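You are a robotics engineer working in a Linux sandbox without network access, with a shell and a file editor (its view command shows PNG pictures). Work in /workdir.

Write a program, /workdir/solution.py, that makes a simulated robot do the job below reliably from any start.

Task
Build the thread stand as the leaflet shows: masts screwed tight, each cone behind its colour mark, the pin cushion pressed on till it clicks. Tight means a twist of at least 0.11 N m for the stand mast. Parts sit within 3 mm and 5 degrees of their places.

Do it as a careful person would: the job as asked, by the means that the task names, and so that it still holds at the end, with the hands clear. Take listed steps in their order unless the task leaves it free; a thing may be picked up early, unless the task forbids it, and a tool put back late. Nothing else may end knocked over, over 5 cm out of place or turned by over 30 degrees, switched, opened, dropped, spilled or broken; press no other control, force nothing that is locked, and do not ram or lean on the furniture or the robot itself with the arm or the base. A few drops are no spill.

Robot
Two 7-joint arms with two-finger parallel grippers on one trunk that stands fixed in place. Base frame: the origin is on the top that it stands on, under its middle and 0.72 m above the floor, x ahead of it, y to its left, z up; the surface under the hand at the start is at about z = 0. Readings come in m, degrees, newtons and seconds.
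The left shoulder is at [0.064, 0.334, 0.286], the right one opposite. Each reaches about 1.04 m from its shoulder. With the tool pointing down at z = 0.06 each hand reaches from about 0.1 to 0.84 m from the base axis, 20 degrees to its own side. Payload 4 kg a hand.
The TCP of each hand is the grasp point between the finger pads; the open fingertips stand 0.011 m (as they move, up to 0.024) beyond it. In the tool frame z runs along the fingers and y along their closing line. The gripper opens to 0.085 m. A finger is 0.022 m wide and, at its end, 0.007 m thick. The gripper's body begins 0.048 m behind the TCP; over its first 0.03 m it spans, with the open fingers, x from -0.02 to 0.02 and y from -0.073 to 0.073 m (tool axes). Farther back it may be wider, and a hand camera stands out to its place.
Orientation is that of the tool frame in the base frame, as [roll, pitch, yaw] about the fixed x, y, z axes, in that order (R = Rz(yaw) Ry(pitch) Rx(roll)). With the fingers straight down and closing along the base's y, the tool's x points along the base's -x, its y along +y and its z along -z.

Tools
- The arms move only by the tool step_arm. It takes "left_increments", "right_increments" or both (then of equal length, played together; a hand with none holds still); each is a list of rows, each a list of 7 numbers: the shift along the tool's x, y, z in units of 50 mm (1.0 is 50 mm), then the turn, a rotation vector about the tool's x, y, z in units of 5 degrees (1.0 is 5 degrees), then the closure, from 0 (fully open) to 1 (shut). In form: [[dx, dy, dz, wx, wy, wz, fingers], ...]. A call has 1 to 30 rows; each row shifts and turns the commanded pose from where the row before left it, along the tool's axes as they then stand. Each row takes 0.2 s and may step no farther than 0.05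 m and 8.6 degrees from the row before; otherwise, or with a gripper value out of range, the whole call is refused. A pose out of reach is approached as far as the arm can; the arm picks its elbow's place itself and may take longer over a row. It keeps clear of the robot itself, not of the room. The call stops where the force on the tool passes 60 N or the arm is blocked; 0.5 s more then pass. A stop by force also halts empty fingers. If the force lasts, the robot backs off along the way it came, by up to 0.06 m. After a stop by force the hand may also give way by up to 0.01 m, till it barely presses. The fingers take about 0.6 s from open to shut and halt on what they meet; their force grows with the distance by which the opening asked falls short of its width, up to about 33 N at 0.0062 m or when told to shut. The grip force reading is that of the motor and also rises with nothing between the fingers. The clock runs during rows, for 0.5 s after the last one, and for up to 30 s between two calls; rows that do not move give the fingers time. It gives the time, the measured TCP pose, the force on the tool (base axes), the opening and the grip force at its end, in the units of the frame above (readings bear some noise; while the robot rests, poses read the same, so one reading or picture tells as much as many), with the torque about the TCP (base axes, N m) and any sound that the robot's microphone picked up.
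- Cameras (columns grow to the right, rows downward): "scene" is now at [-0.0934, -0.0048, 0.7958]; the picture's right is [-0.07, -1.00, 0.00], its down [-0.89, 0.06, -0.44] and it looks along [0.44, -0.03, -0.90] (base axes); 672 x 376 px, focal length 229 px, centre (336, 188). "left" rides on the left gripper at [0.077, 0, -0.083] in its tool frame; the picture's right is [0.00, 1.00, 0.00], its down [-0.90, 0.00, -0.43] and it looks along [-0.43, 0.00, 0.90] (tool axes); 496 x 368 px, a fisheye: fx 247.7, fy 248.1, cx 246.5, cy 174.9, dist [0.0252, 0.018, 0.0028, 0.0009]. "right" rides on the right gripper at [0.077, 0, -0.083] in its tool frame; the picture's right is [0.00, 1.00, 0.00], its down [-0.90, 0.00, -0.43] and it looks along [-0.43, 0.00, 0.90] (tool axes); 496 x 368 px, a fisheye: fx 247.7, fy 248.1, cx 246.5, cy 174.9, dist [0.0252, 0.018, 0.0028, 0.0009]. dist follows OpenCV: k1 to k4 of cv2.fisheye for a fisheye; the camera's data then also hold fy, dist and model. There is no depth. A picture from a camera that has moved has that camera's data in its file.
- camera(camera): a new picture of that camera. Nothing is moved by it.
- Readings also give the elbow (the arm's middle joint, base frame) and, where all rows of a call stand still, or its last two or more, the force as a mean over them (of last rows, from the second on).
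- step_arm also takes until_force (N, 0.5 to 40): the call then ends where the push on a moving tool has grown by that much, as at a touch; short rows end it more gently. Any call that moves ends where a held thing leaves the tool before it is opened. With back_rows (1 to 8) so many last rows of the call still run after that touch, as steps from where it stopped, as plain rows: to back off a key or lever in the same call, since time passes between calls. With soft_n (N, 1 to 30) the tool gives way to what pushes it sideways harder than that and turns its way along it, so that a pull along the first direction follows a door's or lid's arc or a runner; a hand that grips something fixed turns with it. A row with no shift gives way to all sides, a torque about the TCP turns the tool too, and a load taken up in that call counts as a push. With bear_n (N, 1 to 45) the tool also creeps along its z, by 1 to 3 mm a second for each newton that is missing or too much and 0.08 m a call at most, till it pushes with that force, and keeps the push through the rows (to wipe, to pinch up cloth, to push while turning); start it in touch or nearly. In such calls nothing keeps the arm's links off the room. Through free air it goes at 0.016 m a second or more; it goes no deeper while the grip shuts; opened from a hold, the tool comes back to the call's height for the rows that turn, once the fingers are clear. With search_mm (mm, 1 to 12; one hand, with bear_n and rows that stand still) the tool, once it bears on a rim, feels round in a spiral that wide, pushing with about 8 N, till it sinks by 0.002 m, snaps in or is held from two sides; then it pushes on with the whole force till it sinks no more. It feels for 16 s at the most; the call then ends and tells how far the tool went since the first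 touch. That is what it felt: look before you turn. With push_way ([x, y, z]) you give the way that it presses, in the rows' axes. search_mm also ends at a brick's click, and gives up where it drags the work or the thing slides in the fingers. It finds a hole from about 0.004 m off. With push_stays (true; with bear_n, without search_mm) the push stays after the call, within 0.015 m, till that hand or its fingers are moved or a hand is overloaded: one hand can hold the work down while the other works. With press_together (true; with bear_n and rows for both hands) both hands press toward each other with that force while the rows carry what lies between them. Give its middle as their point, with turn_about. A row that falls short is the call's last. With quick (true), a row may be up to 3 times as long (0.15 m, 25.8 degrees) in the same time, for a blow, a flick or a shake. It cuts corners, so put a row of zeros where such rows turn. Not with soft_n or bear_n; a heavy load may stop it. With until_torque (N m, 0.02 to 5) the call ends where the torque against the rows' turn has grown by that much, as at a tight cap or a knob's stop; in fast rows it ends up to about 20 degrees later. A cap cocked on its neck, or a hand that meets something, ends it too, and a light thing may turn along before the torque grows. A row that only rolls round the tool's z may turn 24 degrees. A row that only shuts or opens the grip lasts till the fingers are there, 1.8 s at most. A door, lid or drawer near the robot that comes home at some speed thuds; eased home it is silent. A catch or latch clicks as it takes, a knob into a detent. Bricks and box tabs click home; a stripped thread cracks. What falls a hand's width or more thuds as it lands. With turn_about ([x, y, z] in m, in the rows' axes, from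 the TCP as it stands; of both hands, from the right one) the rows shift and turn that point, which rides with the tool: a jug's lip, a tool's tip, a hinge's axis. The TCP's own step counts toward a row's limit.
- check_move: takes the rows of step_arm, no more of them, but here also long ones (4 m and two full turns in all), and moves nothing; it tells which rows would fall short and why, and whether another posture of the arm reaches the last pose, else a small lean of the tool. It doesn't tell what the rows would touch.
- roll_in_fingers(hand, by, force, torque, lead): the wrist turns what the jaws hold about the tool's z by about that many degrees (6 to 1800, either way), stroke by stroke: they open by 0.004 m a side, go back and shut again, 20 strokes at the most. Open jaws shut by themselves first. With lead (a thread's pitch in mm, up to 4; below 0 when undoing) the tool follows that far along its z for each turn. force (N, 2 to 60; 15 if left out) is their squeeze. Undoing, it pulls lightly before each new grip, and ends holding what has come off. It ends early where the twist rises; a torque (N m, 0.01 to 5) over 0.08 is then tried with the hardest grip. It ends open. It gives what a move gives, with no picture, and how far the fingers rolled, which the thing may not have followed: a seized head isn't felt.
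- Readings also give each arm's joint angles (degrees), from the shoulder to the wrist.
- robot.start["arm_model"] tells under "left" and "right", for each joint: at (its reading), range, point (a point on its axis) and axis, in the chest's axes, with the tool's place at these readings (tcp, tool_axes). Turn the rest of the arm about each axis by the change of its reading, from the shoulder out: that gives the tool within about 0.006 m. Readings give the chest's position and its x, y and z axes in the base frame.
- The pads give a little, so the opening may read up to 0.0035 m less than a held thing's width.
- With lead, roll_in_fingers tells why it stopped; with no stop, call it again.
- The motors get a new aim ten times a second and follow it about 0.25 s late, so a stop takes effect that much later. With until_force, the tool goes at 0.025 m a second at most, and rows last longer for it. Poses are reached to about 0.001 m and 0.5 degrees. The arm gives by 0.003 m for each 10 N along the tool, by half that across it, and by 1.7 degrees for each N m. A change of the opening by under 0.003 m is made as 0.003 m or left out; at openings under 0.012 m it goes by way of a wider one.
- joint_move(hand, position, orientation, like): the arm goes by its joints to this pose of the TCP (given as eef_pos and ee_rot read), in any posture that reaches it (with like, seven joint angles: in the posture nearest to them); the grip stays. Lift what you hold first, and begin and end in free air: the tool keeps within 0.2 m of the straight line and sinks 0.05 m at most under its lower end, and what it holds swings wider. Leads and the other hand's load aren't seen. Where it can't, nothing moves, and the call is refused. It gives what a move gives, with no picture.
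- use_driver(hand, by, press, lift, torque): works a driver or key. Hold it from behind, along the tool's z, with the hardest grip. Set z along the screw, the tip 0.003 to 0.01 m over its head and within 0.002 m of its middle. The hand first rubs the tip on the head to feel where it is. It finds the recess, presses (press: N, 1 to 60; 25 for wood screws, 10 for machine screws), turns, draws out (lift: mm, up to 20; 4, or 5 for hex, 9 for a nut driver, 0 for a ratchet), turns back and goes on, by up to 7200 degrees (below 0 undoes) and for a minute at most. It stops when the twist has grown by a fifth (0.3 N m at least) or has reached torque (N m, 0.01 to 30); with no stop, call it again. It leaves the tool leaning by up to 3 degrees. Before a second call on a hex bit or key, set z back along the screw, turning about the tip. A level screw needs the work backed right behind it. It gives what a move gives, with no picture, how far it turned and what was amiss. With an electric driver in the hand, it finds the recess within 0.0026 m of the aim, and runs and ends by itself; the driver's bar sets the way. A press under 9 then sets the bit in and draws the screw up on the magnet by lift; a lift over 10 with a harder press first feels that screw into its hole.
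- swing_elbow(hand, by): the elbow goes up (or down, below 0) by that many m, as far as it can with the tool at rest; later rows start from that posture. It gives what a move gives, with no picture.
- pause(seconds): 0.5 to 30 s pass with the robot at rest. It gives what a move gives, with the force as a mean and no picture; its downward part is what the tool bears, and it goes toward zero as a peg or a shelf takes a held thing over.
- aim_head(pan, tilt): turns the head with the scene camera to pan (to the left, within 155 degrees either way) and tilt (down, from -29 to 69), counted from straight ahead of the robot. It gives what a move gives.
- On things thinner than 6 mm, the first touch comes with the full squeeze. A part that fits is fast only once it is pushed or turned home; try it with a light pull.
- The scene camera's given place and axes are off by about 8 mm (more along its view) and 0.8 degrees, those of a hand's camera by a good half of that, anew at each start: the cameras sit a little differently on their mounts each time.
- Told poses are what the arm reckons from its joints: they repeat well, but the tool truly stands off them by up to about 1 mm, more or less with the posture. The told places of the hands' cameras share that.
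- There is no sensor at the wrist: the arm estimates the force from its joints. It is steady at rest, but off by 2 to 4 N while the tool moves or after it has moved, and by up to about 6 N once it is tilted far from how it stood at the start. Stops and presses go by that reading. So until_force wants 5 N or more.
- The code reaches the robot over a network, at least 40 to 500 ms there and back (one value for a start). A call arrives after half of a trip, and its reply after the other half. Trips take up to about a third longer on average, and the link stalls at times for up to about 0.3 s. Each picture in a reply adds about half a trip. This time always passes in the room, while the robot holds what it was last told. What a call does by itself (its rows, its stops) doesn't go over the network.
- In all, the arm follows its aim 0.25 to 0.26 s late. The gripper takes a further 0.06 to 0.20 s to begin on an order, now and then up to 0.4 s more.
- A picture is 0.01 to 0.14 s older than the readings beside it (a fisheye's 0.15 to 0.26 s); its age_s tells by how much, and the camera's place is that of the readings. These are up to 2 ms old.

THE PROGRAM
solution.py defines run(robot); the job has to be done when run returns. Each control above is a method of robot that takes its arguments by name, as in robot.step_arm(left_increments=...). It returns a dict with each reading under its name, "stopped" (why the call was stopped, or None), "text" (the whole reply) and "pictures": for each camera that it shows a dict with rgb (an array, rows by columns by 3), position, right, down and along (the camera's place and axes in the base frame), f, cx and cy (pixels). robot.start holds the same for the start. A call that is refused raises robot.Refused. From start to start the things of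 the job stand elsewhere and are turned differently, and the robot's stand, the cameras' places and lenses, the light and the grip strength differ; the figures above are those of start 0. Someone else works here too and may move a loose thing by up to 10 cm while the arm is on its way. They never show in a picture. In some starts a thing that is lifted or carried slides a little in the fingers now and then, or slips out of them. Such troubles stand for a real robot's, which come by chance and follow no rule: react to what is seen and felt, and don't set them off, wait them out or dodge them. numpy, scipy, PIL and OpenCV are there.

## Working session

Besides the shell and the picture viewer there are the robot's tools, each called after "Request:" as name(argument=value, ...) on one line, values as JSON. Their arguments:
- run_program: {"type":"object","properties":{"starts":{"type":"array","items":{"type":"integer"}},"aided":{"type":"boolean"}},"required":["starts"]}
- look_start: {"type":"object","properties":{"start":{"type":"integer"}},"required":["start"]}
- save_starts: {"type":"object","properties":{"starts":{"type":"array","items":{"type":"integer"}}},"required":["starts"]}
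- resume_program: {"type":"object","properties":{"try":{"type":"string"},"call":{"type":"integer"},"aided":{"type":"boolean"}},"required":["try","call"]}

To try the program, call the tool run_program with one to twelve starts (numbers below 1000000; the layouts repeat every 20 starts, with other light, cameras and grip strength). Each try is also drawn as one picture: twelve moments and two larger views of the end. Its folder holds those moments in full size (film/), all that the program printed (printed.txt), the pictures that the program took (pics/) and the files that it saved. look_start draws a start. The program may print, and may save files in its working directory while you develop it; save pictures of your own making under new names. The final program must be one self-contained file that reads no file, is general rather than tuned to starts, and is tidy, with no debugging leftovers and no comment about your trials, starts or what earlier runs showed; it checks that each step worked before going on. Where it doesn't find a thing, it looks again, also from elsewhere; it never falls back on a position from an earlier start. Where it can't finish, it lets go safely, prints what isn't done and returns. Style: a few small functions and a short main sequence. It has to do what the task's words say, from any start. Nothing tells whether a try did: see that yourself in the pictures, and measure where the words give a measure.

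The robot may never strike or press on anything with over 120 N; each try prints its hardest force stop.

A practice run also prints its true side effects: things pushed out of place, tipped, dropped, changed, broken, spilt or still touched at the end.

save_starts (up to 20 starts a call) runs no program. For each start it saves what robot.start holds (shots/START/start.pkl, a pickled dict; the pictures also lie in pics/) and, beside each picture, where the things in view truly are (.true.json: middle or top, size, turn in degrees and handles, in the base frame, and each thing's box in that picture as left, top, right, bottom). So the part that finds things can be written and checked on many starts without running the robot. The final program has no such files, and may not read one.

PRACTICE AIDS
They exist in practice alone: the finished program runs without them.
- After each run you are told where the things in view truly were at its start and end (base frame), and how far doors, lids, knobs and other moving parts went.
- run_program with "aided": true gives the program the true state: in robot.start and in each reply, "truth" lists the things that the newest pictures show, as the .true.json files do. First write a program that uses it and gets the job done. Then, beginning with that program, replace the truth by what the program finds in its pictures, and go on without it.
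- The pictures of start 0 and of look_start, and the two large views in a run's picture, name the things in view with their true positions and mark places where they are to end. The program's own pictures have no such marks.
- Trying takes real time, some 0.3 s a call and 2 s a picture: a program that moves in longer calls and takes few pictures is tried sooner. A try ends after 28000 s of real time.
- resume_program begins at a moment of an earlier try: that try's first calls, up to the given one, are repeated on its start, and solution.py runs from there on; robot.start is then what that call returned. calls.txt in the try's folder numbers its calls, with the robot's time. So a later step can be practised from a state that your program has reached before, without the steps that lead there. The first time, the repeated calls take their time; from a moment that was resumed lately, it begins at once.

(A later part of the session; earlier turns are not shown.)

```bash
cd /workdir && cat src/a_geometry.py src/b_shapes.py
```

```text
"""Builds the thread stand: masts, spindles, holders, thimble, pin cushion, cones, guide bar.

Lengths are in metres, angles in degrees, and poses are 4 x 4 matrices in the robot's base frame.
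"""
import copy
import itertools

import cv2
import numpy as np
from scipy import ndimage
from scipy.spatial.transform import Rotation

MM = 0.001
UP = np.array([0.0, 0.0, 1.0])


class Trouble(Exception):
    """A step did not work out."""


class Gone(Trouble):
    """A part has been moved, or has slipped away."""


class OutOfReach(Trouble):
    """An arm fell short of a pose."""


# ---------------------------------------------------------------- poses

def pose(at=(0, 0, 0), turn=(0, 0, 0)):
    """The pose at a point, turned by a rotation vector."""
    T = np.eye(4)
    T[:3, :3], T[:3, 3] = Rotation.from_rotvec(turn, degrees=True).as_matrix(), at
    return T


def yawed(angle):
    return pose(turn=angle * UP)


def lifted(T, height):
    return pose(height * UP) @ T


def apply(T, points):
    return np.asarray(points) @ T[:3, :3].T + T[:3, 3]


def inverse(T):
    return np.linalg.inv(T)


def turn_of(T):
    return Rotation.from_matrix(T[:3, :3]).as_rotvec(degrees=True)


def tilt_of(axis):
    """The rotation vector that takes the vertical to this axis."""
    hinge = np.cross(UP, axis) + (1e-9, 0, 0)
    return hinge / norm(hinge) * np.degrees(np.arctan2(norm(hinge), axis[2]))


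def lies(T):
    return abs(T[2, 2]) < 0.7


def between(a, b, share):
    """The pose that lies a share of the way from one to another."""
    return pose(a[:3, 3] + share * (b - a)[:3, 3], share * turn_of(b @ inverse(a))) @ pose(-a[:3, 3]) @ a


def norm(v):
    return np.sqrt(np.einsum("...i,...i", v, v))


def grid(*ranges):
    return np.stack(np.meshgrid(*ranges, indexing="ij"), -1).reshape(-1, len(ranges))


def box(x, y, z, step=8 * MM):
    """Points that fill a box."""
    return grid(*[np.linspace(a, b, int(np.ceil(abs(b - a) / step)) + 1) for a, b in (x, y, z)])


def circle(radius, z, count):
    a = np.linspace(0, 2 * np.pi, count, endpoint=False)
    return np.c_[radius * np.cos(a), radius * np.sin(a), np.full(count, z)]


# ---------------------------------------------------------------- shapes of the parts

# Each material's look under even light: mean and spread of log brightness, log red/green, log blue/green.
PAINT = {
    "mat": (0, -0.22, -0.2, 0.5, 0.08, 0.06),
    "wood": (0.4, 0.1, -0.27, 0.25, 0.06, 0.1),
    "plate": (0.25, -0.06, 0, 0.4, 0.05, 0.05),
    "steel": (0.1, 0.02, -0.08, 0.6, 0.07, 0.08),
    "white": (0.58, 0, -0.05, 0.25, 0.04, 0.05),
    "black": (-0.6, 0.02, -0.12, 0.35, 0.08, 0.08),
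    "teak": (0.15, 0.24, -0.26, 0.3, 0.08, 0.13),
    "gold": (-0.15, 0.19, -0.63, 0.35, 0.11, 0.25),
    "orange": (0.2, 0.3, -0.62, 0.25, 0.1, 0.17),
    "card": (0.24, 0.04, -0.19, 0.25, 0.06, 0.08),
    "blue": (-0.3, -0.02, 0.2, 0.45, 0.08, 0.14),
    "red": (-0.35, 0.57, -0.15, 0.45, 0.2, 0.09),
    "cream": (0.38, 0.03, -0.17, 0.28, 0.05, 0.07),
    "green": (-0.35, -0.14, -0.34, 0.45, 0.11, 0.08),
}
THREADS = ("blue", "red", "cream", "green")


class Turned:
    """A solid of revolution, from its section: rows of radius and height in mm, and the paint up to the next row.

    `paint` is what it is known by from afar. `tilts` are the ways in which it may rest other than upright; the last lies.
    """

    def __init__(self, section, paint, tilts):
        corners, paints = np.array([row[:2] for row in section]) * MM, [row[2] for row in section]
        self.radius, self.height = corners.max(0)
        self.pieces = [np.vstack([circle(*a, 24), circle(*b, 24)]) for a, b in zip(corners, corners[1:])]
        self.points, self.paint = np.vstack(self.pieces), paint
        self.core = np.vstack([piece for piece, own in zip(self.pieces, paints) if own == paint] or self.pieces)
        self.rests = []
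        for tilt in (0, *tilts):
            rest, count = pose(turn=(0, tilt, 0)), 1 + int(np.sin(np.radians(tilt)) * (20 + 500 * self.height))
            foot = (apply(rest, self.core)[:, 0].mean(), 0, apply(rest, self.points)[:, 2].min())
            self.rests.append([yawed(360 * k / count) @ pose(np.negative(foot)) @ rest for k in range(count)])
        self.solid = np.zeros((800, 200), np.uint8)
        cv2.fillPoly(self.solid, [np.int32(corners * 4000 + 0.5)], 1)
        self.solid = cv2.erode(self.solid, np.ones((5, 5)))
        slopes = np.diff(corners, axis=0)
        slopes = np.vstack([slopes[-1], slopes, slopes[0]])
        slopes = slopes[:, ::-1] * (1, -1) / norm(slopes)[:, None]
        self.rims, *self.flanks = (np.vstack([circle(*row, int(6 + 1500 * r)) for row, (r, _) in zip(rows, corners) if r > 0])
                                   for rows in (corners, slopes, slopes[1:]))
        skin = [(*point, *(b - a) / norm(b - a), own) for a, b, own in zip(corners, corners[1:], paints)
                for point in np.linspace(a, b, 2 * int(norm(b - a) / (4 * MM)) + 3)[1::2]]
        self.walls = np.array([row[:4] for row in skin if row[3] > 0.1])
        painted = [row for row in skin if row[4]][::2]
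        self.spots = np.vstack([circle(r, z, 12) for r, z, *_ in painted] + [np.zeros((0, 3))])
        self.normals = np.vstack([circle(dz, -dr, 12) for _, _, dr, dz, _ in painted] + [np.zeros((0, 3))])
        self.paints = np.repeat([row[4] for row in painted], 12)

    def seen(self, points, eye):
        way = (eye - points) / norm(eye - points)[:, None]
        rays = points[:, None] + way[:, None] * np.linspace(1.5 * MM, 1.1 * self.height + self.radius, 40)[:, None]
        r, z = np.int32(np.hypot(rays[..., 0], rays[..., 1]) * 4000), np.int32(rays[..., 2] * 4000)
        return ~(self.solid[z.clip(0, 799), r.clip(0, 199)] * (z > 0)).any(1)

    def features(self, eye):
        """What an eye sees of it: edge points with their directions, and surface points with their paints."""
        r, z, dr, dz = self.walls.T
        reach = (r + dr / dz * (eye[2] - z)) / (norm(eye[:2]) + 1e-9)
        r, z, dr, dz, reach = np.tile(np.c_[self.walls, reach][abs(reach) < 0.97], (2, 1)).T
        angle = np.arctan2(eye[1], eye[0]) + np.arccos(reach) * np.repeat([1, -1], len(reach) // 2)
        (below, above), way = self.flanks, eye - self.rims
        rims = self.rims[((below * above).sum(1) < 0.9) | ((below * way).sum(1) * (above * way).sum(1) < 0)]
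        edges = np.vstack([rims, np.c_[r * np.cos(angle), r * np.sin(angle), z]])
        ways = np.vstack([np.cross(UP, rims), np.c_[dr * np.cos(angle), dr * np.sin(angle), dz]])
        keep = self.seen(edges, eye)
        facing = (self.normals * (eye - self.spots)).sum(1) > 0.3 * norm(eye - self.spots)
        facing[facing] = self.seen(self.spots[facing], eye)
        return edges[keep], ways[keep], self.spots[facing], self.paints[facing]


class Slab:
    """A box with its origin under its middle, and with patches on its top: x, y, half sizes or radius, paint."""

    def __init__(self, size, paint, patches=()):
        x, y, self.height = np.array(size) * (MM / 2, MM / 2, MM)
        self.radius, self.half = np.hypot(x, y), np.array([x, y])
        self.points = box((-x, x), (-y, y), (0, self.height), 0.03)
        self.pieces, self.paint, self.core = [self.points], paint, self.points[self.points[:, 2] == self.height]
        ways = sorted(np.arange(-90, 90, 2), key=abs)
        self.rests = [[yawed(way) for way in some] for some in (ways[:7], ways[7:])]
        self.rim, self.rim_ways = self.outline(x, y, 8 * MM)
        top = [(self.rim, self.rim_ways)]
        spots = box((-0.9 * x, 0.9 * x), (-0.7 * y, 0.7 * y), (0, 0), 0.04)
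        self.paints = [paint] * len(spots)
        for u, v, half, patch in patches:
            centre = np.array([u, v, 0]) * MM
            if np.ndim(half):
                edge, way = self.outline(half[0] * MM, half[1] * MM, 3 * MM)
            else:
                edge = circle(half * MM, 0, 12)
                way = np.cross(UP, edge)
            top.append((edge + centre, way))
            if patch:
                spots = np.vstack([spots, centre + 0.7 * edge[::3]])
                self.paints += [patch] * len(edge[::3])
        self.edges, self.ways = (np.vstack(rows) for rows in zip(*top))
        self.edges, self.spots = self.edges + self.height * UP, spots + self.height * UP

    @staticmethod
    def outline(x, y, step):
        corners = np.array([(-x, -y, 0), (x, -y, 0), (x, y, 0), (-x, y, 0), (-x, -y, 0)])
        sides = [np.linspace(a, b, int(norm(b - a) / step) + 2)[1:-1] for a, b in zip(corners, corners[1:])]
        return np.vstack(sides), np.repeat(np.diff(corners, axis=0), [len(s) for s in sides], axis=0)

    def features(self, eye):
        outward = np.cross(self.rim_ways, UP) / norm(self.rim_ways)[:, None]
        keep = (outward * (eye - self.rim)).sum(1) > 0.1 * norm(eye - self.rim)
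        return (np.vstack([self.edges, self.rim[keep]]), np.vstack([self.ways, self.rim_ways[keep]]),
                self.spots, np.array(self.paints))


HOLES = (-108, -36, 36, 108)
BASE = Slab((290, 160, 20), "plate", [(x, 0, 4.4, None) for x in HOLES] + [(x, -34, (17, 5), None) for x in HOLES])
BAR = Slab((270, 22, 6), "teak", [(x, 0, 5.5, "white") for x in (-90, -30, 30, 90)]
           + [(x, 0, 3.7, None) for x in (-120, 120)])
RACK = Slab((234, 24, 14), "teak")
BLOCK = Slab((8, 54, 8), "teak")
TRAY = Slab((300, 220, 8), "wood")
MAST = Turned([(0, 0, None), (12.5, 0, None), (12.5, 18, None), (5.6, 23.5, None), (5.6, 100, None),
               (10.8, 100, "black"), (10.8, 125.5, "black"), (3, 125.5, None), (3, 138, None), (0, 138, None)],
              "black", (91,))
SPINDLE = Turned([(0, 0, None), (3.1, 0, None), (4, 1.5, None), (4, 58.5, None), (3.1, 60, None), (0, 60, None)],
                 "steel", (90,))
SUNK_SPINDLE = Turned([(0, 13.9, None), (4.6, 14, None), (4, 14, None), (4, 58.5, None), (3.1, 60, None), (0, 60, None)],
                      "steel", ())
HOLDER = Turned([(4.4, 0, "white"), (23, 0, "white"), (23, 5.3, "white"), (10.4, 5.3, "white"), (10.4, 30, "white"),
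                 (8, 32, "white"), (4.4, 32, None), (4.4, 0, None)], "white", (17, 180, 115))
THIMBLE = Turned([(0, 0, None), (9, 0, "gold"), (8.2, 19.3, None), (7.8, 20.2, None), (6.8, 21.3, "gold"),
                  (5.2, 22.2, None), (2.8, 22.9, None), (0, 23, None)], "gold", (92,))
CUSHION = Turned([(4.3, 0, "teak"), (17, 0, None), (17, 15, None), (18.5, 15, "orange"), (18.5, 19, "orange"),
                  (15, 25.7, "orange"), (0, 29, None)], "orange", (17, 180, 86))
CONES = {thread: Turned([(11.2, 0, "card"), (13, 0, None), (22, 4, thread), (17.6, 56.5, thread), (13, 60.4, "card"),
                         (13, 66, "card"), (11.2, 66, None), (11.2, 0, None)], thread, (17, 94))
         for thread in THREADS}
```

```bash
cd /workdir && cat src/c_vision.py
```

```text
# ---------------------------------------------------------------- seeing

class View:
    """A picture with its camera; `mount` is that camera's correction: a shift and a turn in its own axes."""

    def __init__(self, picture, mount):
        self.picture, self.mount = picture, mount
        self.told = np.eye(4)
        axes = np.transpose([picture[key] for key in ("right", "down", "along")])
        self.told[:3, :3], self.told[:3, 3] = Rotation.from_matrix(axes).as_matrix(), picture["position"]
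        rgb = cv2.GaussianBlur(np.float32(picture["rgb"]), (0, 0), 0.7) + 15
        logs = np.log(rgb)
        red, green, blue = cv2.split(logs)
        self.colour = np.dstack([logs.mean(2), red - green, blue - green])
        mat = (green > red + 0.1) & (green > blue + 0.03)
        self.colour -= np.median(self.colour[mat], 0) - PAINT["mat"][:3] if mat.mean() > 0.02 else (4.8, 0, 0)
        light = 32 * cv2.GaussianBlur(rgb.mean(2), (0, 0), 8)[..., None]
        dx, dy = cv2.Scharr(rgb, -1, 1, 0) / light, cv2.Scharr(rgb, -1, 0, 1) / light
        self.tensor = np.dstack([(dx * dx - dy * dy).sum(2), 2 * (dx * dy).sum(2), (dx * dx + dy * dy).sum(2)])
        self.lines = self.tensor[..., :2] / (self.tensor[..., 2:] + np.float32(EDGE ** 2))
        floor = np.maximum(likeness(self.colour, ["mat"]), likeness(self.colour, ["wood"]))
        self.striking = (1 - floor) * (2 * cv2.GaussianBlur(norm(self.lines), (0, 0), 4)).clip(0, 1)
        self.open = np.pad(np.ones_like(red[3:-3, 3:-3]), 3)

    def behind(self, pieces):
        """The same view without what these convex clouds of points hide."""
        view, mask = copy.copy(self), np.ones_like(self.open)
        for points in pieces:
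            cv2.fillConvexPoly(mask, cv2.convexHull(np.int32(self.project(points))), 0)
        view.open = self.open * cv2.erode(mask, np.ones((7, 7)))
        return view

    @property
    def pose(self):
        return self.told @ pose(self.mount[:3], self.mount[3:])

    @property
    def eye(self):
        return self.pose[:3, 3]

    def project(self, points):
        c, camera = self.picture, self.pose
        v = (points - camera[:3, 3]) @ camera[:3, :3]
        if "dist" in c:
            r = norm(v[..., :2]) + 1e-9
            angle = np.arctan2(r, v[..., 2])
            scale = angle * np.polyval([*c["dist"][::-1], 1], angle ** 2) / r
        else:
            scale = 1 / np.maximum(v[..., 2], 1e-3)
        return v[..., :2] * scale[..., None] * (c["f"], c.get("fy", c["f"])) + (c["cx"], c["cy"])

    def shifts(self, points):
        """Pixels of points, and how they shift with each metre along x, y and z."""
        uv = self.project(points)
        return uv, (self.project(points[:, None] + 1e-4 * np.eye(3)) - uv[:, None]) / 1e-4


EDGE = 0.04


def sample(image, uv, how=cv2.INTER_LINEAR):
    return cv2.remap(image, np.float32(uv), None, how)


def likeness(colours, paints):
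    look = np.float32([PAINT[paint] for paint in paints])
    return np.exp(-0.125 * (((colours - look[:, :3]) / look[:, 3:]) ** 2).sum(-1))


def sight(view, shape, T):
    """Edge points of a shape at a pose, with their pixels, shifts and normals, and its painted spots."""
    edges, ways, spots, paints = shape.features(apply(inverse(T), view.eye))
    edges = apply(T, edges)
    uv, shift = view.shifts(edges)
    normal = np.einsum("ni,nij->nj", ways @ T[:3, :3].T, shift)[:, ::-1] * (1, -1)
    return edges, uv, shift, normal / (norm(normal)[:, None] + 1e-9), apply(T, spots), paints


def doubled(normal):
    return np.float32(np.c_[normal[:, 0] ** 2 - normal[:, 1] ** 2, 2 * normal.prod(1)])


def agreement(shape, T, views, moves=np.zeros((1, 3)), by_paint=True):
    """How well the pictures bear out a shape at a pose, from 0 to 1, for each of some small moves of it."""
    sums = np.zeros((4, len(moves)))
    for view in views:
        _, uv, shift, normal, spots, paints = sight(view, shape, T)
        uv = uv + np.tensordot(moves, shift, (1, 1))
        seen = sample(view.open, uv) / len(normal)
        sums[:2] += (seen * (sample(view.lines, uv) * doubled(normal)).sum(-1)).sum(1), seen.sum(1)
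        if by_paint and len(spots):
            uv, shift = view.shifts(spots)
            uv = uv + np.tensordot(moves, shift, (1, 1))
            seen = sample(view.open, uv) / len(spots)
            sums[2:] += (seen * likeness(sample(view.colour, uv), paints)).sum(1), seen.sum(1)
    return sums[0].clip(0) / (sums[1] + 0.08 + 0.07 * len(views)) * (sums[2] + 0.02) / (sums[3] + 0.02)


def edge_offsets(view, uv, normal, reach):
    """How far along each normal the picture's edge lies, in pixels, and how clear it is."""
    steps = np.arange(-2 * reach, 2 * reach + 0.6, 0.5)
    line = uv[:, None] + normal[:, None] * steps[:, None]
    tensor = sample(view.tensor, line, cv2.INTER_CUBIC)
    across = (tensor[..., :2] * doubled(normal)[:, None]).sum(-1)
    slope = np.sqrt((tensor[..., 2] + across).clip(1e-9))
    before, here, after = slope[:, :-2], slope[:, 1:-1], slope[:, 2:]
    clear = (across / (tensor[..., 2].clip(0) + EDGE ** 2)).clip(0) * sample(view.open, line)
    clear = clear[:, 1:-1] * (here > before) * (here >= after)
    offset = steps[1:-1] + 0.25 * (after - before) / np.maximum(2 * here - before - after, 1e-9)
    pick = np.arange(len(uv)), (clear * np.sqrt(here) / (1 + (offset / reach) ** 2)).argmax(1)
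    return offset[pick].clip(-2 * reach, 2 * reach), clear[pick] ** 2


def fit(shape, T, views, slack, frame=np.eye(4), mount_slack=None, reaches=(4, 4, 3, 2, 2, 1.5, 1, 1)):
    """Moves a shape till its edges lie on the pictures' edges; `slack` tells how free its six ways in `frame` are.

    With `mount_slack` the mount of the views' camera is fitted along with it.
    """
    prior = 1 / np.r_[slack, np.zeros(6) if mount_slack is None else mount_slack].clip(1e-9) ** 2
    moved = np.r_[np.zeros(6), np.zeros(6) if mount_slack is None else views[0].mount]
    axes = frame[:3, :3]
    for reach in reaches:
        matrix, vector = np.diag(prior), -prior * moved
        middle = apply(T, shape.height / 2 * UP)
        for view in views:
            points, uv, shift, normal, _, _ = sight(view, shape, T)
            offset, clear = edge_offsets(view, uv, normal, reach)
            pull = np.einsum("nij,nj->ni", shift, normal)
            rows = np.hstack([pull @ axes, np.radians(np.cross(points - middle, pull)) @ axes,
                              -pull @ view.pose[:3, :3], -np.radians(np.cross(points - view.eye, pull)) @ view.pose[:3, :3]])
            weighed = rows.T * clear / (1 + (1.5 * offset / reach) ** 2) ** 2
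            matrix, vector = matrix + weighed @ rows, vector + weighed @ offset
        step = np.linalg.solve(matrix, vector)
        moved += step
        T = pose(middle + axes @ step[:3], axes @ step[3:6]) @ pose(-middle) @ T
        if mount_slack is not None:
            views[0].mount[:] = moved[6:]
    return T


# ---------------------------------------------------------------- finding things on the table

CELL = 2.5 * MM
CELLS = np.stack(np.meshgrid(np.arange(-0.05, 0.75, CELL), np.arange(-0.8, 0.8, CELL), 0, indexing="ij"), -1)[:, :, 0]


def cells_of(points):
    index = np.int32((points[..., :2] - CELLS[0, 0, :2]) / CELL + 0.5).clip(0, np.subtract(CELLS.shape[:2], 1))
    return index[..., 0], index[..., 1]


def relief(things):
    """The height of some shapes at their poses over each cell of the table."""
    heights = np.zeros(CELLS.shape[:2], np.float32)
    for piece in sorted((apply(T, piece) for shape, T in things for piece in shape.pieces), key=lambda p: p[:, 2].max()):
        cv2.fillConvexPoly(heights, cv2.convexHull(np.column_stack(cells_of(piece)[::-1])), piece[:, 2].max())
    return heights


def disc(radius):
    return cv2.getStructuringElement(cv2.MORPH_ELLIPSE, (2 * round(radius / CELL) + 1,) * 2)


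def shown(views, paint, points):
    """How much a map of points looks like a paint in the views that see them."""
    votes, count = 0, 0.5
    for view in views:
        uv = view.project(points)
        seen = sample(view.open, uv)
        weight = 1 if paint in ("mat", "wood", "plate") else sample(view.striking, uv)
        votes, count = votes + seen * weight * likeness(sample(view.colour, uv), [paint]), count + seen
    return cv2.GaussianBlur(votes / count, (0, 0), 2)


def search(shape, rests, views, floor, zone):
    """The best poses of a shape that rests in one of some ways on the floor map, within a zone; the best first."""
    places = CELLS + floor[..., None] * UP
    votes = shown(views, shape.paint, places + apply(rests[0], shape.core).mean(0))
    moves, found = CELL * grid(range(-6, 7), range(-6, 7), [0]), []
    for rest in rests:
        outline = np.int32(np.round(apply(rest, shape.core)[:, 1::-1] / CELL))
        kernel = np.zeros((2 * abs(outline).max() + 1,) * 2, np.float32)
        cv2.fillConvexPoly(kernel, cv2.convexHull(outline + len(kernel) // 2), 1)
        covered = zone * cv2.filter2D(votes, -1, kernel / kernel.sum())
        peaks = (covered == cv2.dilate(covered, np.ones((9, 9)))) & (covered > 0.2 * covered.max() + 0.01)
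        for place in places[peaks][np.argsort(-covered[peaks])[:6 + 24 // len(rests)]]:
            scores = agreement(shape, pose(place) @ rest, views, moves) * zone[cells_of(place + moves)]
            found.append((scores.max(), pose(place + moves[scores.argmax()]) @ rest))
    return sorted(found, key=lambda entry: -entry[0])


def refine(shape, T, views):
    """The exact pose of a shape that rests about there."""
    if isinstance(shape, Slab):
        return fit(shape, T, views, (0.005, 0.005, 0.0003, 0, 0, 2))
    free = fit(shape, T, views, (0.005, 0.005, 0.002, 5, 5, 5)) if T[2, 2] < 0.999 else T
    if free[2, 2] > 0.99:
        return fit(shape, pose(free[:3, 3]), views, (0.005, 0.005, 0.0005, 0, 0, 0))
    flat = fit(shape, T, views, (0.005, 0.005, 0.0003, 0, 0, 4))
    return flat if lies(T) and 1.1 * agreement(shape, flat, views)[0] > agreement(shape, free, views)[0] else free


def find(shape, views, floor, zone, enough=0.3):
    """The score and the pose of a shape in a zone; the rarer ways to rest are tried where the common ones fit badly."""
    best = 0, None
    for rests in shape.rests:
        if best[0] < enough or len(rests) < 20:
            for _, T in search(shape, rests, views, floor, zone)[:3]:
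                T = refine(shape, T, views)
                odds = zone[cells_of(apply(T, shape.core.mean(0)))] * (1 if T[2, 2] > 0.999 else 0.93)
                best = max(best, (odds * agreement(shape, T, views)[0], T), key=lambda entry: entry[0])
    return best


def calibrate(views, guess):
    """Fits a hand camera's mount together with the base that its views show; gives the base's pose."""
    tries, mount = [], views[0].mount
    for shift, turn in itertools.product(circle(0.01, 0, 3), (0, 180)):
        mount[:] = 0
        T = fit(BASE, pose(shift) @ guess @ yawed(turn), views, (0.03, 0.03, 0, 0, 0, 3),
                mount_slack=(0.005, 0.005, 0.01, 0.5, 0.5, 0.5), reaches=np.geomspace(16, 1, 25))
        tries.append((agreement(BASE, T, views)[0], T, mount.copy()))
    score, T, mount[:] = max(tries, key=lambda entry: entry[0])
    return score, T


def clutter(views, floor):
    """Heights to allow for wherever the pictures show neither the bare mat nor the floor's trays."""
    bare = (shown(views, "mat", CELLS) > 0.45) | (floor > 0)
    taken = cv2.morphologyEx(np.uint8(~bare), cv2.MORPH_OPEN, disc(0.04))
    return np.float32(taken * (2.3 * CELL * ndimage.distance_transform_edt(taken)).clip(0.11, 0.29))
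```

```bash
cd /workdir && cat src/d_hand.py
```

```text
# ---------------------------------------------------------------- the arms

STROKE = 0.085
UPPER_ARM, FOREARM, WRIST = 0.4208, 0.3143, 0.3095
DOWN = np.diag([-1.0, 1, -1, 1])
HAND_BODY = np.vstack([box((-0.055, -0.03), (-0.02, 0.02), (-0.125, -0.085)),
                       box((0.03, 0.102), (-0.022, 0.022), (-0.117, -0.072)),
                       box((0.04, 0.085), (-0.045, 0.045), (-0.175, -0.135))]
                      + [circle(0.04 if z > -0.13 else 0.046, z, 32) for z in np.arange(-0.36, -0.09, 0.013)])


def fingertip(opening):
    """How far the fingertips stand beyond the TCP."""
    return np.sqrt(0.0571 ** 2 - (opening / 2 - 0.005) ** 2) - 0.0321


def fingers(opening):
    """The fingers and the palm as convex clouds of points in the tool's frame."""
    y, z = opening / 2, fingertip(opening)
    pad = np.vstack([box((-0.011, 0.011), (y, y + 0.008), (z - 0.0375, z), 4 * MM),
                     box((-0.011, 0.011), (y + 0.015,) * 2, (z - 0.0375, z - 0.02))])
    knuckle = box((-0.018, 0.018), (y + 0.003, y + 0.032), (z - 0.06, z - 0.041))
    link = box((-0.018, 0.018), (0.012, 0.066 + 0.25 * y), (-0.095, -0.05))
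    palm = box((-0.02, 0.03), (-0.03, 0.03), (-0.1, -0.06))
    return [piece * (1, side, 1) for piece in (pad, knuckle, link) for side in (1, -1)] + [palm]


def hand(opening):
    return np.vstack(fingers(opening) + [HAND_BODY])


def line(start, goal, step):
    """Poses on the straight way to a goal, in even steps."""
    count = int(max(norm((goal - start)[:3, 3]) / step, norm(turn_of(goal @ inverse(start))) / 8)) + 1
    return [between(start, goal, (k + 1) / count) for k in range(count)]


def sunk(points, heights):
    """How deep the deepest of some points lies under a map of heights."""
    return (heights[cells_of(points)] - points[:, 2]).max()


class Arm:
    """One arm with its gripper, its camera and its last readings."""

    def __init__(self, robot, name):
        self.robot, self.name, self.side = robot, name, 1 if name == "left" else -1
        self.shoulder = np.add(robot.start["chest position"], (0.064, 0.334 * self.side, 0))
        self.mount, self.closure, self.heard = np.zeros(6), 0.0, ""
        self.held, self.hold, self.parked = None, None, 0
        self.read(robot.start)
        self.aim, self.goal, self.shunned = self.tool, self.tool, []

    def rest(self, bearing):
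        """A pose out of the way, at a bearing outward from the shoulder."""
        return pose((*self.shoulder[:2], 0.33), bearing * self.side * UP) @ pose((0.39, 0, 0), 110 * self.side * UP) @ DOWN

    def read(self, reply):
        self.reply, self.tool = reply, pose(reply[f"{self.name}_eef_pos"])
        self.tool[:3, :3] = Rotation.from_euler("xyz", reply[f"{self.name}_ee_rot"], degrees=True).as_matrix()
        self.opening, self.twist = reply[f"{self.name}_opening"], reply[f"{self.name}_ft_torque"][2]
        self.force, self.wound = np.array(reply[f"{self.name}_ft_force"]), abs(reply[f"{self.name}_joint angles"][2])
        self.heard += str(reply.get("heard", ""))

    def view(self):
        picture = self.robot.camera(camera=self.name)["pictures"][self.name]
        return View(picture, self.mount).behind([apply(self.tool, piece) for piece in fingers(self.opening)])

    def split(self, T):
        """A tool pose as the wrist's place from the shoulder, the tool's tilt, and its yaw within the wrist's range."""
        wrist, tilt = T[:3, 3] - WRIST * T[:3, 2] - self.shoulder, tilt_of(-T[:3, 2])
        bearing = np.degrees(np.arctan2(wrist[1], wrist[0]))
        return np.r_[wrist, tilt, (turn_of(pose(turn=-tilt) @ T @ DOWN)[2] - bearing) % 360 + bearing]

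    def join(self, state):
        return pose(self.shoulder + state[:3], state[3:6]) @ yawed(state[6]) @ DOWN @ pose(WRIST * UP)

    def posture(self, T):
        """The joint angles for a tool pose with the elbow up, the elbow's place, and the span from shoulder to wrist."""
        wrist = T[:3, 3] - WRIST * T[:3, 2] - self.shoulder
        span, bearing = norm(wrist), np.arctan2(wrist[1], wrist[0])
        rise = np.arccos(np.clip((UPPER_ARM ** 2 + span ** 2 - FOREARM ** 2) / (2 * UPPER_ARM * span), -1, 1))
        bend = np.arccos(np.clip((span ** 2 - UPPER_ARM ** 2 - FOREARM ** 2) / (2 * UPPER_ARM * FOREARM), -1, 1))
        dip = np.arccos(wrist[2] / span) - rise
        upper, fore = Rotation.from_euler("ZY", [(bearing, dip), (bearing, dip + bend)]).as_matrix()
        M = fore.T @ T[:3, :3]
        angles = [-self.side * bearing, dip, 0, bend, self.side * np.arctan2(M[1, 2], M[0, 2]),
                  np.arccos(M[2, 2]), self.side * np.arctan2(-M[2, 1], M[2, 0])]
        return np.degrees(angles), self.shoulder + UPPER_ARM * upper[:, 2], span

    def strain(self, T):
        """How near a tool pose takes the arm to its limits: little at ease, infinite beyond them."""
        angles, _, span = self.posture(T)
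        winding = self.split(T)[6] + self.side * angles[0]
        room = np.array([(span - 0.255) / 0.02, (0.72 - span) / 0.03, (100 - abs(angles[0])) / 15,
                         (90 - abs(angles[4])) / 20, (48 - abs(angles[5] - 64)) / 8,
                         (150 - abs(angles[6])) / 20, (150 - abs(winding - 180)) / 10])
        return 1.5 * np.exp(-room).sum() if room.min() > 0 else np.inf

    def follow(self, poses, **limits):
        """Takes the tool through these poses; tells whether it was stopped on the way."""
        steps = [inverse(a) @ b for a, b in zip([self.aim] + poses, poses)]
        rows = [np.r_[step[:3, 3] / 0.05, turn_of(step) / 5, self.closure].tolist() for step in steps]
        for first in range(0, len(rows), 30):
            self.read(self.robot.step_arm(**{f"{self.name}_increments": rows[first:first + 30]}, **limits))
            self.aim = self.tool
            if "out of reach" in self.reply["text"]:
                raise OutOfReach(f"the {self.name} arm cannot reach where it should go")
            if self.held and "left the tool" in self.reply["text"]:
                raise Gone(f"the {self.held.name} has slipped out of the fingers")
            if self.reply["stopped"]:
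                return True
        if norm((self.tool - poses[-1])[:3, 3]) < 3 * MM:
            self.aim = between(poses[-1], self.tool, 0.3)
        return False

    def move(self, goal, step=0.012):
        """A straight move through free air."""
        self.glide(line(self.aim, goal, step))

    def glide(self, poses):
        if self.follow(poses + poses[-1:] * 2):
            raise Trouble(f"the {self.name} arm was stopped: {self.reply['stopped']}")

    def feel(self, goal, step, force):
        """A straight move that ends at a touch; tells whether there was one."""
        return self.follow(line(self.aim, goal, step), until_force=force)

    def grope(self, width):
        """Feels round for a hole under what the hand presses down."""
        self.follow([self.aim] * 2, bear_n=8, search_mm=width / MM, push_way=(-self.aim[2, :3]).tolist())
        self.aim = self.tool

    def grip(self, opening):
        self.closure = float(np.clip(1 - opening / STROKE, 0, 1))
        self.follow([self.aim])

    def jump(self, T):
        """Goes by the joints to a pose in free air, and ends with the elbow up."""
        self.read(self.robot.joint_move(hand=self.name, position=T[:3, 3].tolist(), like=self.posture(T)[0].tolist(),
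                                        orientation=Rotation.from_matrix(T[:3, :3]).as_euler("xyz", True).tolist()))
        self.aim = self.tool

    def route(self, stops):
        """Poses through these states of `split`; the wrist swings round the shoulder where it would cut too near."""
        poses = [self.join(stops[0])]
        for a, b in zip(stops, stops[1:]):
            for state in np.linspace(a, b, int(max(norm((b - a)[:3]) / 0.035, norm((b - a)[3:]) / 7)) + 2)[1:]:
                state[:2] *= max(1, min(norm(a[:2]), norm(b[:2]), 0.3) / norm(state[:2]))
                poses.append(self.join(state))
        return poses

    def travel(self, goal, heights):
        """Goes up, across and down to a goal, with the hand and what it holds over a map of heights."""
        cloud = np.vstack([hand(self.opening)] + ([apply(self.hold, self.held.shape.points)] if self.held else []))
        start, end, self.goal = self.split(self.aim), self.split(goal), goal
        hub = np.r_[0.3, -0.2 * self.side, start[2], 0, 0, 0]
        for stops in ([start, end], [start, np.r_[hub, start[6]], np.r_[hub, end[6]], end]):
            poses = self.route(stops)
            levels = [T[2, 3] + max(0, sunk(apply(T, cloud), heights) + 0.015) for T in poses]
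            if max(levels) < 0.5:
                break
        else:
            raise Trouble(f"the {self.name} hand has no free way")
        levels = ndimage.maximum_filter1d(levels, 5)
        levels = np.minimum(np.maximum.accumulate(levels), np.maximum.accumulate(levels[::-1])[::-1])
        corners = [lifted(T, height - T[2, 3]) for T, height in zip(poses, levels)]
        across = [T for a, b in zip([self.aim] + corners, corners) for T in line(a, b, 0.02 if self.held else 0.04)]
        self.parked = 0
        self.glide(across + line(corners[-1], goal, 0.015))
```

```bash
cd /workdir && cat src/e_table.py
```

```text
# ---------------------------------------------------------------- the parts and the table

class Part:
    """A part of the stand: its seat on the base, how deep it goes on, and how wide and how low it is gripped (in mm)."""

    def __init__(self, name, shape, seat, depth, width, low):
        self.name, self.shape, self.seat = name, shape, pose(np.array(seat) * MM)
        self.depth, self.width, self.low = depth * MM, width * MM, low * MM
        self.gape = self.width + 18 * MM
        self.spins = range(0, 360, 180 if shape is BAR else 10)
        self.T, self.racked, self.placed, self.done = None, False, False, False

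    @property
    def looks(self):
        """The shape that shows of it."""
        return SUNK_SPINDLE if self.shape is SPINDLE and (self.racked or self.placed) else self.shape

    def grasp(self, lean):
        """The tool's pose on the part, leaning about the line along which the fingers close."""
        sin, cos = abs(np.sin(np.radians(lean))), np.cos(np.radians(lean))
        middle = self.low + 0.011 * sin + 0.008 * abs(cos)
        return pose(middle * UP, (0, lean, 0)) @ DOWN @ pose((0.008 - fingertip(self.width)) * UP)

    def spun(self, T, like):
        """One of its poses, turned about its axis to come nearest to another."""
        M = T[:3, :3].T @ like[:3, :3]
        spin = np.degrees(np.arctan2(M[1, 0] - M[0, 1], M[0, 0] + M[1, 1]))
        return T @ yawed(180 * round(spin / 180) if self.shape is BAR else spin)


def parts_list(marks):
    """The parts in the leaflet's order, given the colours of the marks."""
    return ([Part("mast", MAST, (x, 60, 24), 7, 22, 92) for x in (-120, 120)]
            + [Part("spindle", SPINDLE, (x, 0, 6), 14, 8, 33) for x in HOLES]
            + [Part("cone holder", HOLDER, (x, 0, 20), 46, 21, 9) for x in HOLES]
            + [Part("thimble", THIMBLE, (72, -58, 20), 16, 18, 5), Part("pin cushion", CUSHION, (-72, -58, 20), 10, 37, 6)]
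            + [Part(f"{mark} cone", CONES[mark], (x, 0, 25), 41, 38.5, 31) for x, mark in zip(HOLES, marks)]
            + [Part("guide bar", BAR, (0, 60, 146), 12, 22, -4)])


def read_marks(views, base):
    """The threads' colours in the order of the marks on the base."""
    hues = []
    for x in HOLES:
        spots = apply(base, box((x - 12, x + 12), (-36, -32), (20, 20), 4) * MM)
        pixels = [(view, view.project(spots)[None]) for view in views]
        hues.append(np.median(np.vstack([sample(view.colour, uv)[sample(view.open, uv) > 0.9] for view, uv in pixels]), 0))
    return min(itertools.permutations(THREADS),
               key=lambda order: sum(norm(hue[1:] - PAINT[thread][1:3]) ** 2 for hue, thread in zip(hues, order)))


def level(T):
    """The nearest pose that stands flat on the table."""
    return pose((*T[:2, 3], 0), np.degrees(np.arctan2(T[1, 0], T[0, 0])) * UP)


class Table:
    """What stands where."""

    def __init__(self, arms):
        self.base, self.parts, self.trays, self.racks, self.misses = np.eye(4), [], [], [], []
        self.clutter = np.float32(CELLS[..., 0] > 0.625)
        for foot in [arm.shoulder for arm in arms] + [np.zeros(3)]:
            self.clutter[norm(CELLS[..., :2] - foot[:2]) < 0.055] = 1

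    def where(self, part):
        return self.base @ part.seat if part.placed else part.T

    def things(self, but=None):
        """Shapes and poses of the things about, without one part and what that is seated on."""
        others = [part for part in self.parts if part is not but and self.where(part) is not None]
        return self.racks + [(part.shape, self.where(part)) for part in others
                             if not (but and part.placed and norm((part.seat - but.seat)[:2, 3]) < MM)]

    def floor(self):
        return relief(self.trays + [(BASE, self.base)])

    def heights(self, but=None):
        return np.maximum(relief(self.things(but)), self.clutter)

    def airspace(self):
        """The heights to pass over, with room to spare round all but the robot's own columns."""
        heights = np.maximum(self.heights(), self.floor())
        return np.maximum(heights, cv2.dilate(heights * (heights < 1), disc(0.015)))

    def unhidden(self, view, point=None, but=None):
        """A view without what other things hide, of those in front of a point."""
        far = np.inf if point is None else norm(point - view.eye)
        pieces = [apply(T, piece) for shape, T in self.things(but) for piece in shape.pieces]
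        return view.behind([piece for piece in pieces if norm(piece.mean(0) - view.eye) < far])

    def facing(self, views, part, T):
        """These views without what hides a part at a pose."""
        return [self.unhidden(view, apply(T, part.shape.core.mean(0)), but=part) for view in views]

    def furnish(self, scene, close, wide):
        """Takes in what stays as it is: trays, rack, clutter, and the marks that tell which parts are wanted."""
        flat = np.zeros_like(self.clutter)
        self.trays = [(TRAY, level(find(TRAY, views, flat, side * CELLS[..., 1] > 0.05, 0.2)[1]))
                      for side, views in zip((1, -1), wide)]
        self.clutter = np.maximum(self.clutter, clutter([scene] + sum(close + wide, []), self.floor()))
        self.parts = parts_list(read_marks(sum(close, []), self.base))
        self.seek(self.parts[-1], wide)
        self.racks = [(RACK, find(RACK, wide[0], self.floor(), self.heights() == 0)[1])]
        if self.parts[-1].T is not None:
            self.racks += [(BLOCK, self.parts[-1].T @ pose((x, 0, -BLOCK.height))) for x in (-0.07, 0.07)]
        for part, x in zip(self.parts[2:6], (-0.105, -0.035, 0.035, 0.105)):
            part.racked, part.T = True, refine(SUNK_SPINDLE, pose(apply(self.racks[0][1], (x, 0, 0))), wide[0])

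    def seek(self, part, sights):
        """Looks for a loose part in one set of views after another; places where it was missed count for less."""
        floor, zone = self.floor(), np.float32(cv2.dilate(self.heights(), disc(CELL)) == 0)
        for point in [point for shape, point in self.misses if shape is part.shape]:
            zone[norm(CELLS[..., :2] - point[:2]) < 0.025] *= 0.6
        best = 0.15, None
        for views in sights[::1 if part.shape in (BAR, HOLDER, SPINDLE) else -1]:
            if best[0] < 0.33:
                views = [self.unhidden(view) for view in views]
                best = max(best, *[find(part.shape, views, floor + lift, zone) for lift in {0, BLOCK.height * (part.shape is BAR)}],
                           key=lambda entry: entry[0])
        part.T, part.racked = best[1], False
        dbg('found', part.name, round(best[0], 2), *([] if part.T is None else [apply(part.T, part.shape.height / 2 * UP).round(4), tilt_of(part.T[:3, 2]).round()]))

    def miss(self, part):
        """Notes that a part is not where it was thought to be."""
        self.misses.append((part.shape, apply(part.T, part.shape.core.mean(0))))
        part.T = None
        raise Gone(f"the {part.name} is not where it was seen")

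    def covered(self, part):
        return part.placed and any(other.placed and norm((other.seat - part.seat)[:2, 3]) < MM
                                   for other in self.parts[self.parts.index(part) + 1:])

    def recheck(self, part, sights):
        """Forgets a part's place if no set of views shows it there; one that was being set may have stuck on its way down."""
        T, unsure = self.where(part), part.placed and not part.done and part.shape is not MAST
        moves = grid(*[(-1.5 * MM, 0, 1.5 * MM)] * 2, np.arange(0, unsure * part.depth + MM, 3 * MM))
        scores = np.max([agreement(part.looks, T, self.facing(views, part, T), moves, unsure) for views in sights], 0)
        dbg('   still', part.name, part.placed, part.done, round(scores.max(), 2), moves[scores.argmax()] / MM)
        if scores.max() < (0.32 if unsure else 0.17):
            part.T, part.placed, part.done = None, False, False
        elif moves[scores.argmax(), 2] > 4 * MM:
            part.T, part.placed = pose(moves[scores.argmax()]) @ T, False

    def update(self, sights):
        """Checks that each part is where it is thought to be, and looks for those that are not."""
        for part in self.parts:
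            fast = part.done and part.shape in (MAST, CUSHION)
            if self.where(part) is not None and not fast and not self.covered(part):
                self.recheck(part, sights)
        for part in sorted(self.parts, key=lambda part: -part.shape.radius):
            if self.where(part) is None:
                self.seek(part, sights)

    def spots(self, shape):
        """Poses in which a shape can be put down, upright or lying: in the middle of the table and to either side."""
        floor, heights = self.floor(), self.heights()
        flat = (heights == 0) & (cv2.dilate(floor, disc(CELL)) == floor) & (floor < BASE.height / 2)
        room = (CELL * ndimage.distance_transform_edt(flat)).clip(0, 0.07)
        places = (CELLS + floor[..., None] * UP).reshape(-1, 3)
        places = [places[np.argmax(room - 0.1 * norm(CELLS - (0.3, y, 0)))] for y in (0, -0.25, 0.25)]
        rests = shape.rests[0][:1] + shape.rests[-1][::len(shape.rests[-1]) // 12]
        poses = [pose(place) @ rest for place in places for rest in rests]
        heights = cv2.dilate(np.maximum(heights, floor), disc(0.005))
        return [T for T in poses if sunk(apply(T, shape.points), heights) < MM]


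MARGINS = ((0.0025, np.inf), (0.005, 6), (0.01, 3), (0.015, 1), (0.025, 0.4))


class Judge:
    """Rates tool poses for handling a part, by the arm's ease, the hand's room and earlier trouble there."""

    def __init__(self, table, part):
        heights, self.table, self.part = table.heights(but=part), table, part
        self.cloud, self.tips = hand(part.gape), np.vstack(fingers(part.width)[:2])
        self.floor = cv2.dilate(table.floor(), disc(CELL))
        self.maps = [(cv2.dilate(np.where(heights > 0, heights + margin, -1), disc(margin)), cost) for margin, cost in MARGINS]
        self.maps.append((self.floor, np.inf))

    def cost(self, arm, T):
        cost = max(arm.strain(T), arm.strain(lifted(T, 0.12)))
        if cost < np.inf:
            points = apply(T, self.cloud)
            cells = cells_of(points)
            cost += sum(fine for heights, fine in self.maps if (heights[cells] > points[:, 2]).any())
            cost += sum(12 * np.exp(-norm((T - bad)[:2, 3]) / 0.04 - ((T - bad)[:3, :3] ** 2).sum()) for bad in arm.shunned)
        return cost

    def best(self, arm, T, grasp):
        """The cost of a grasp on the part at this pose for its best spin, and the part's pose with that spin."""
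        if lies(T):
            way = grasp[:3, 2]
            T = T @ yawed(np.degrees(np.arctan2(-T[2, 1], -T[2, 0]) - np.arctan2(way[1], way[0])))
            return self.cost(arm, lifted(T @ grasp, self.rise(T @ grasp))), T
        poses = [T @ yawed(spin) for spin in self.part.spins]
        costs = np.array([self.cost(arm, lifted(T @ grasp, self.rise(T @ grasp))) for T in poses])
        costs += 0.2 * (np.roll(costs, 1).clip(0, 6) + np.roll(costs, -1).clip(0, 6)) * (len(costs) > 2)
        return costs.min(), poses[costs.argmin()]

    def rise(self, tool):
        """How much higher the tool has to stay for its fingertips to clear the floor, within what still grips."""
        return np.clip(sunk(apply(tool, self.tips), self.floor) + MM, 0, abs(tool[2, :3]) @ (0.011, 0, 0.008) - 2 * MM)

    def plan(self, arms):
        """How to take the part: the arm, the part's pose, the grasp, and where to put it down first, if anywhere."""
        part, stops = self.part, [self.table.base @ self.part.seat]
        for widest, enough in ((30, 9), (140, np.inf)):
            ways = list(itertools.product(arms, range(-widest, widest + 1, 10)))
            effort = [(min(abs(lean), 60) / 25) ** 2 for _, lean in ways]
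            here, *costs = effort + np.array([[self.best(arm, T, part.grasp(lean))[0] for arm, lean in ways]
                                              for T in [part.T] + stops])
            costs[0] += [min(lean / 10 + 2, 0) ** 2 for _, lean in ways]
            legs = (np.array(costs)[:, None] + costs).min(-1) + 8
            onward = np.r_[0, np.minimum(legs[0], (legs + legs[0]).min(1))[1:]]
            totals = here + costs + onward[:, None] + [max(-15 * arm.side * part.T[1, 3], 0) for arm, _ in ways]
            if totals.min() < enough:
                stop, way = np.unravel_index(totals.argmin(), totals.shape)
                arm, grasp = ways[way][0], part.grasp(ways[way][1])
                T = self.best(arm, part.T, grasp)[1]
                dbg('   plan', arm.name, ways[way][1], 'stop', stop, *np.round([totals.min(), here[way], costs[stop][way]], 1), stops[stop][:3, 3].round(3), tilt_of(stops[stop][:3, 2]).round())
                return arm, T, inverse(T) @ lifted(T @ grasp, self.rise(T @ grasp)), stops[stop] if stop else None
            stops += self.table.spots(part.shape)
        raise Trouble(f"no hand can take the {part.name} to its seat")
```

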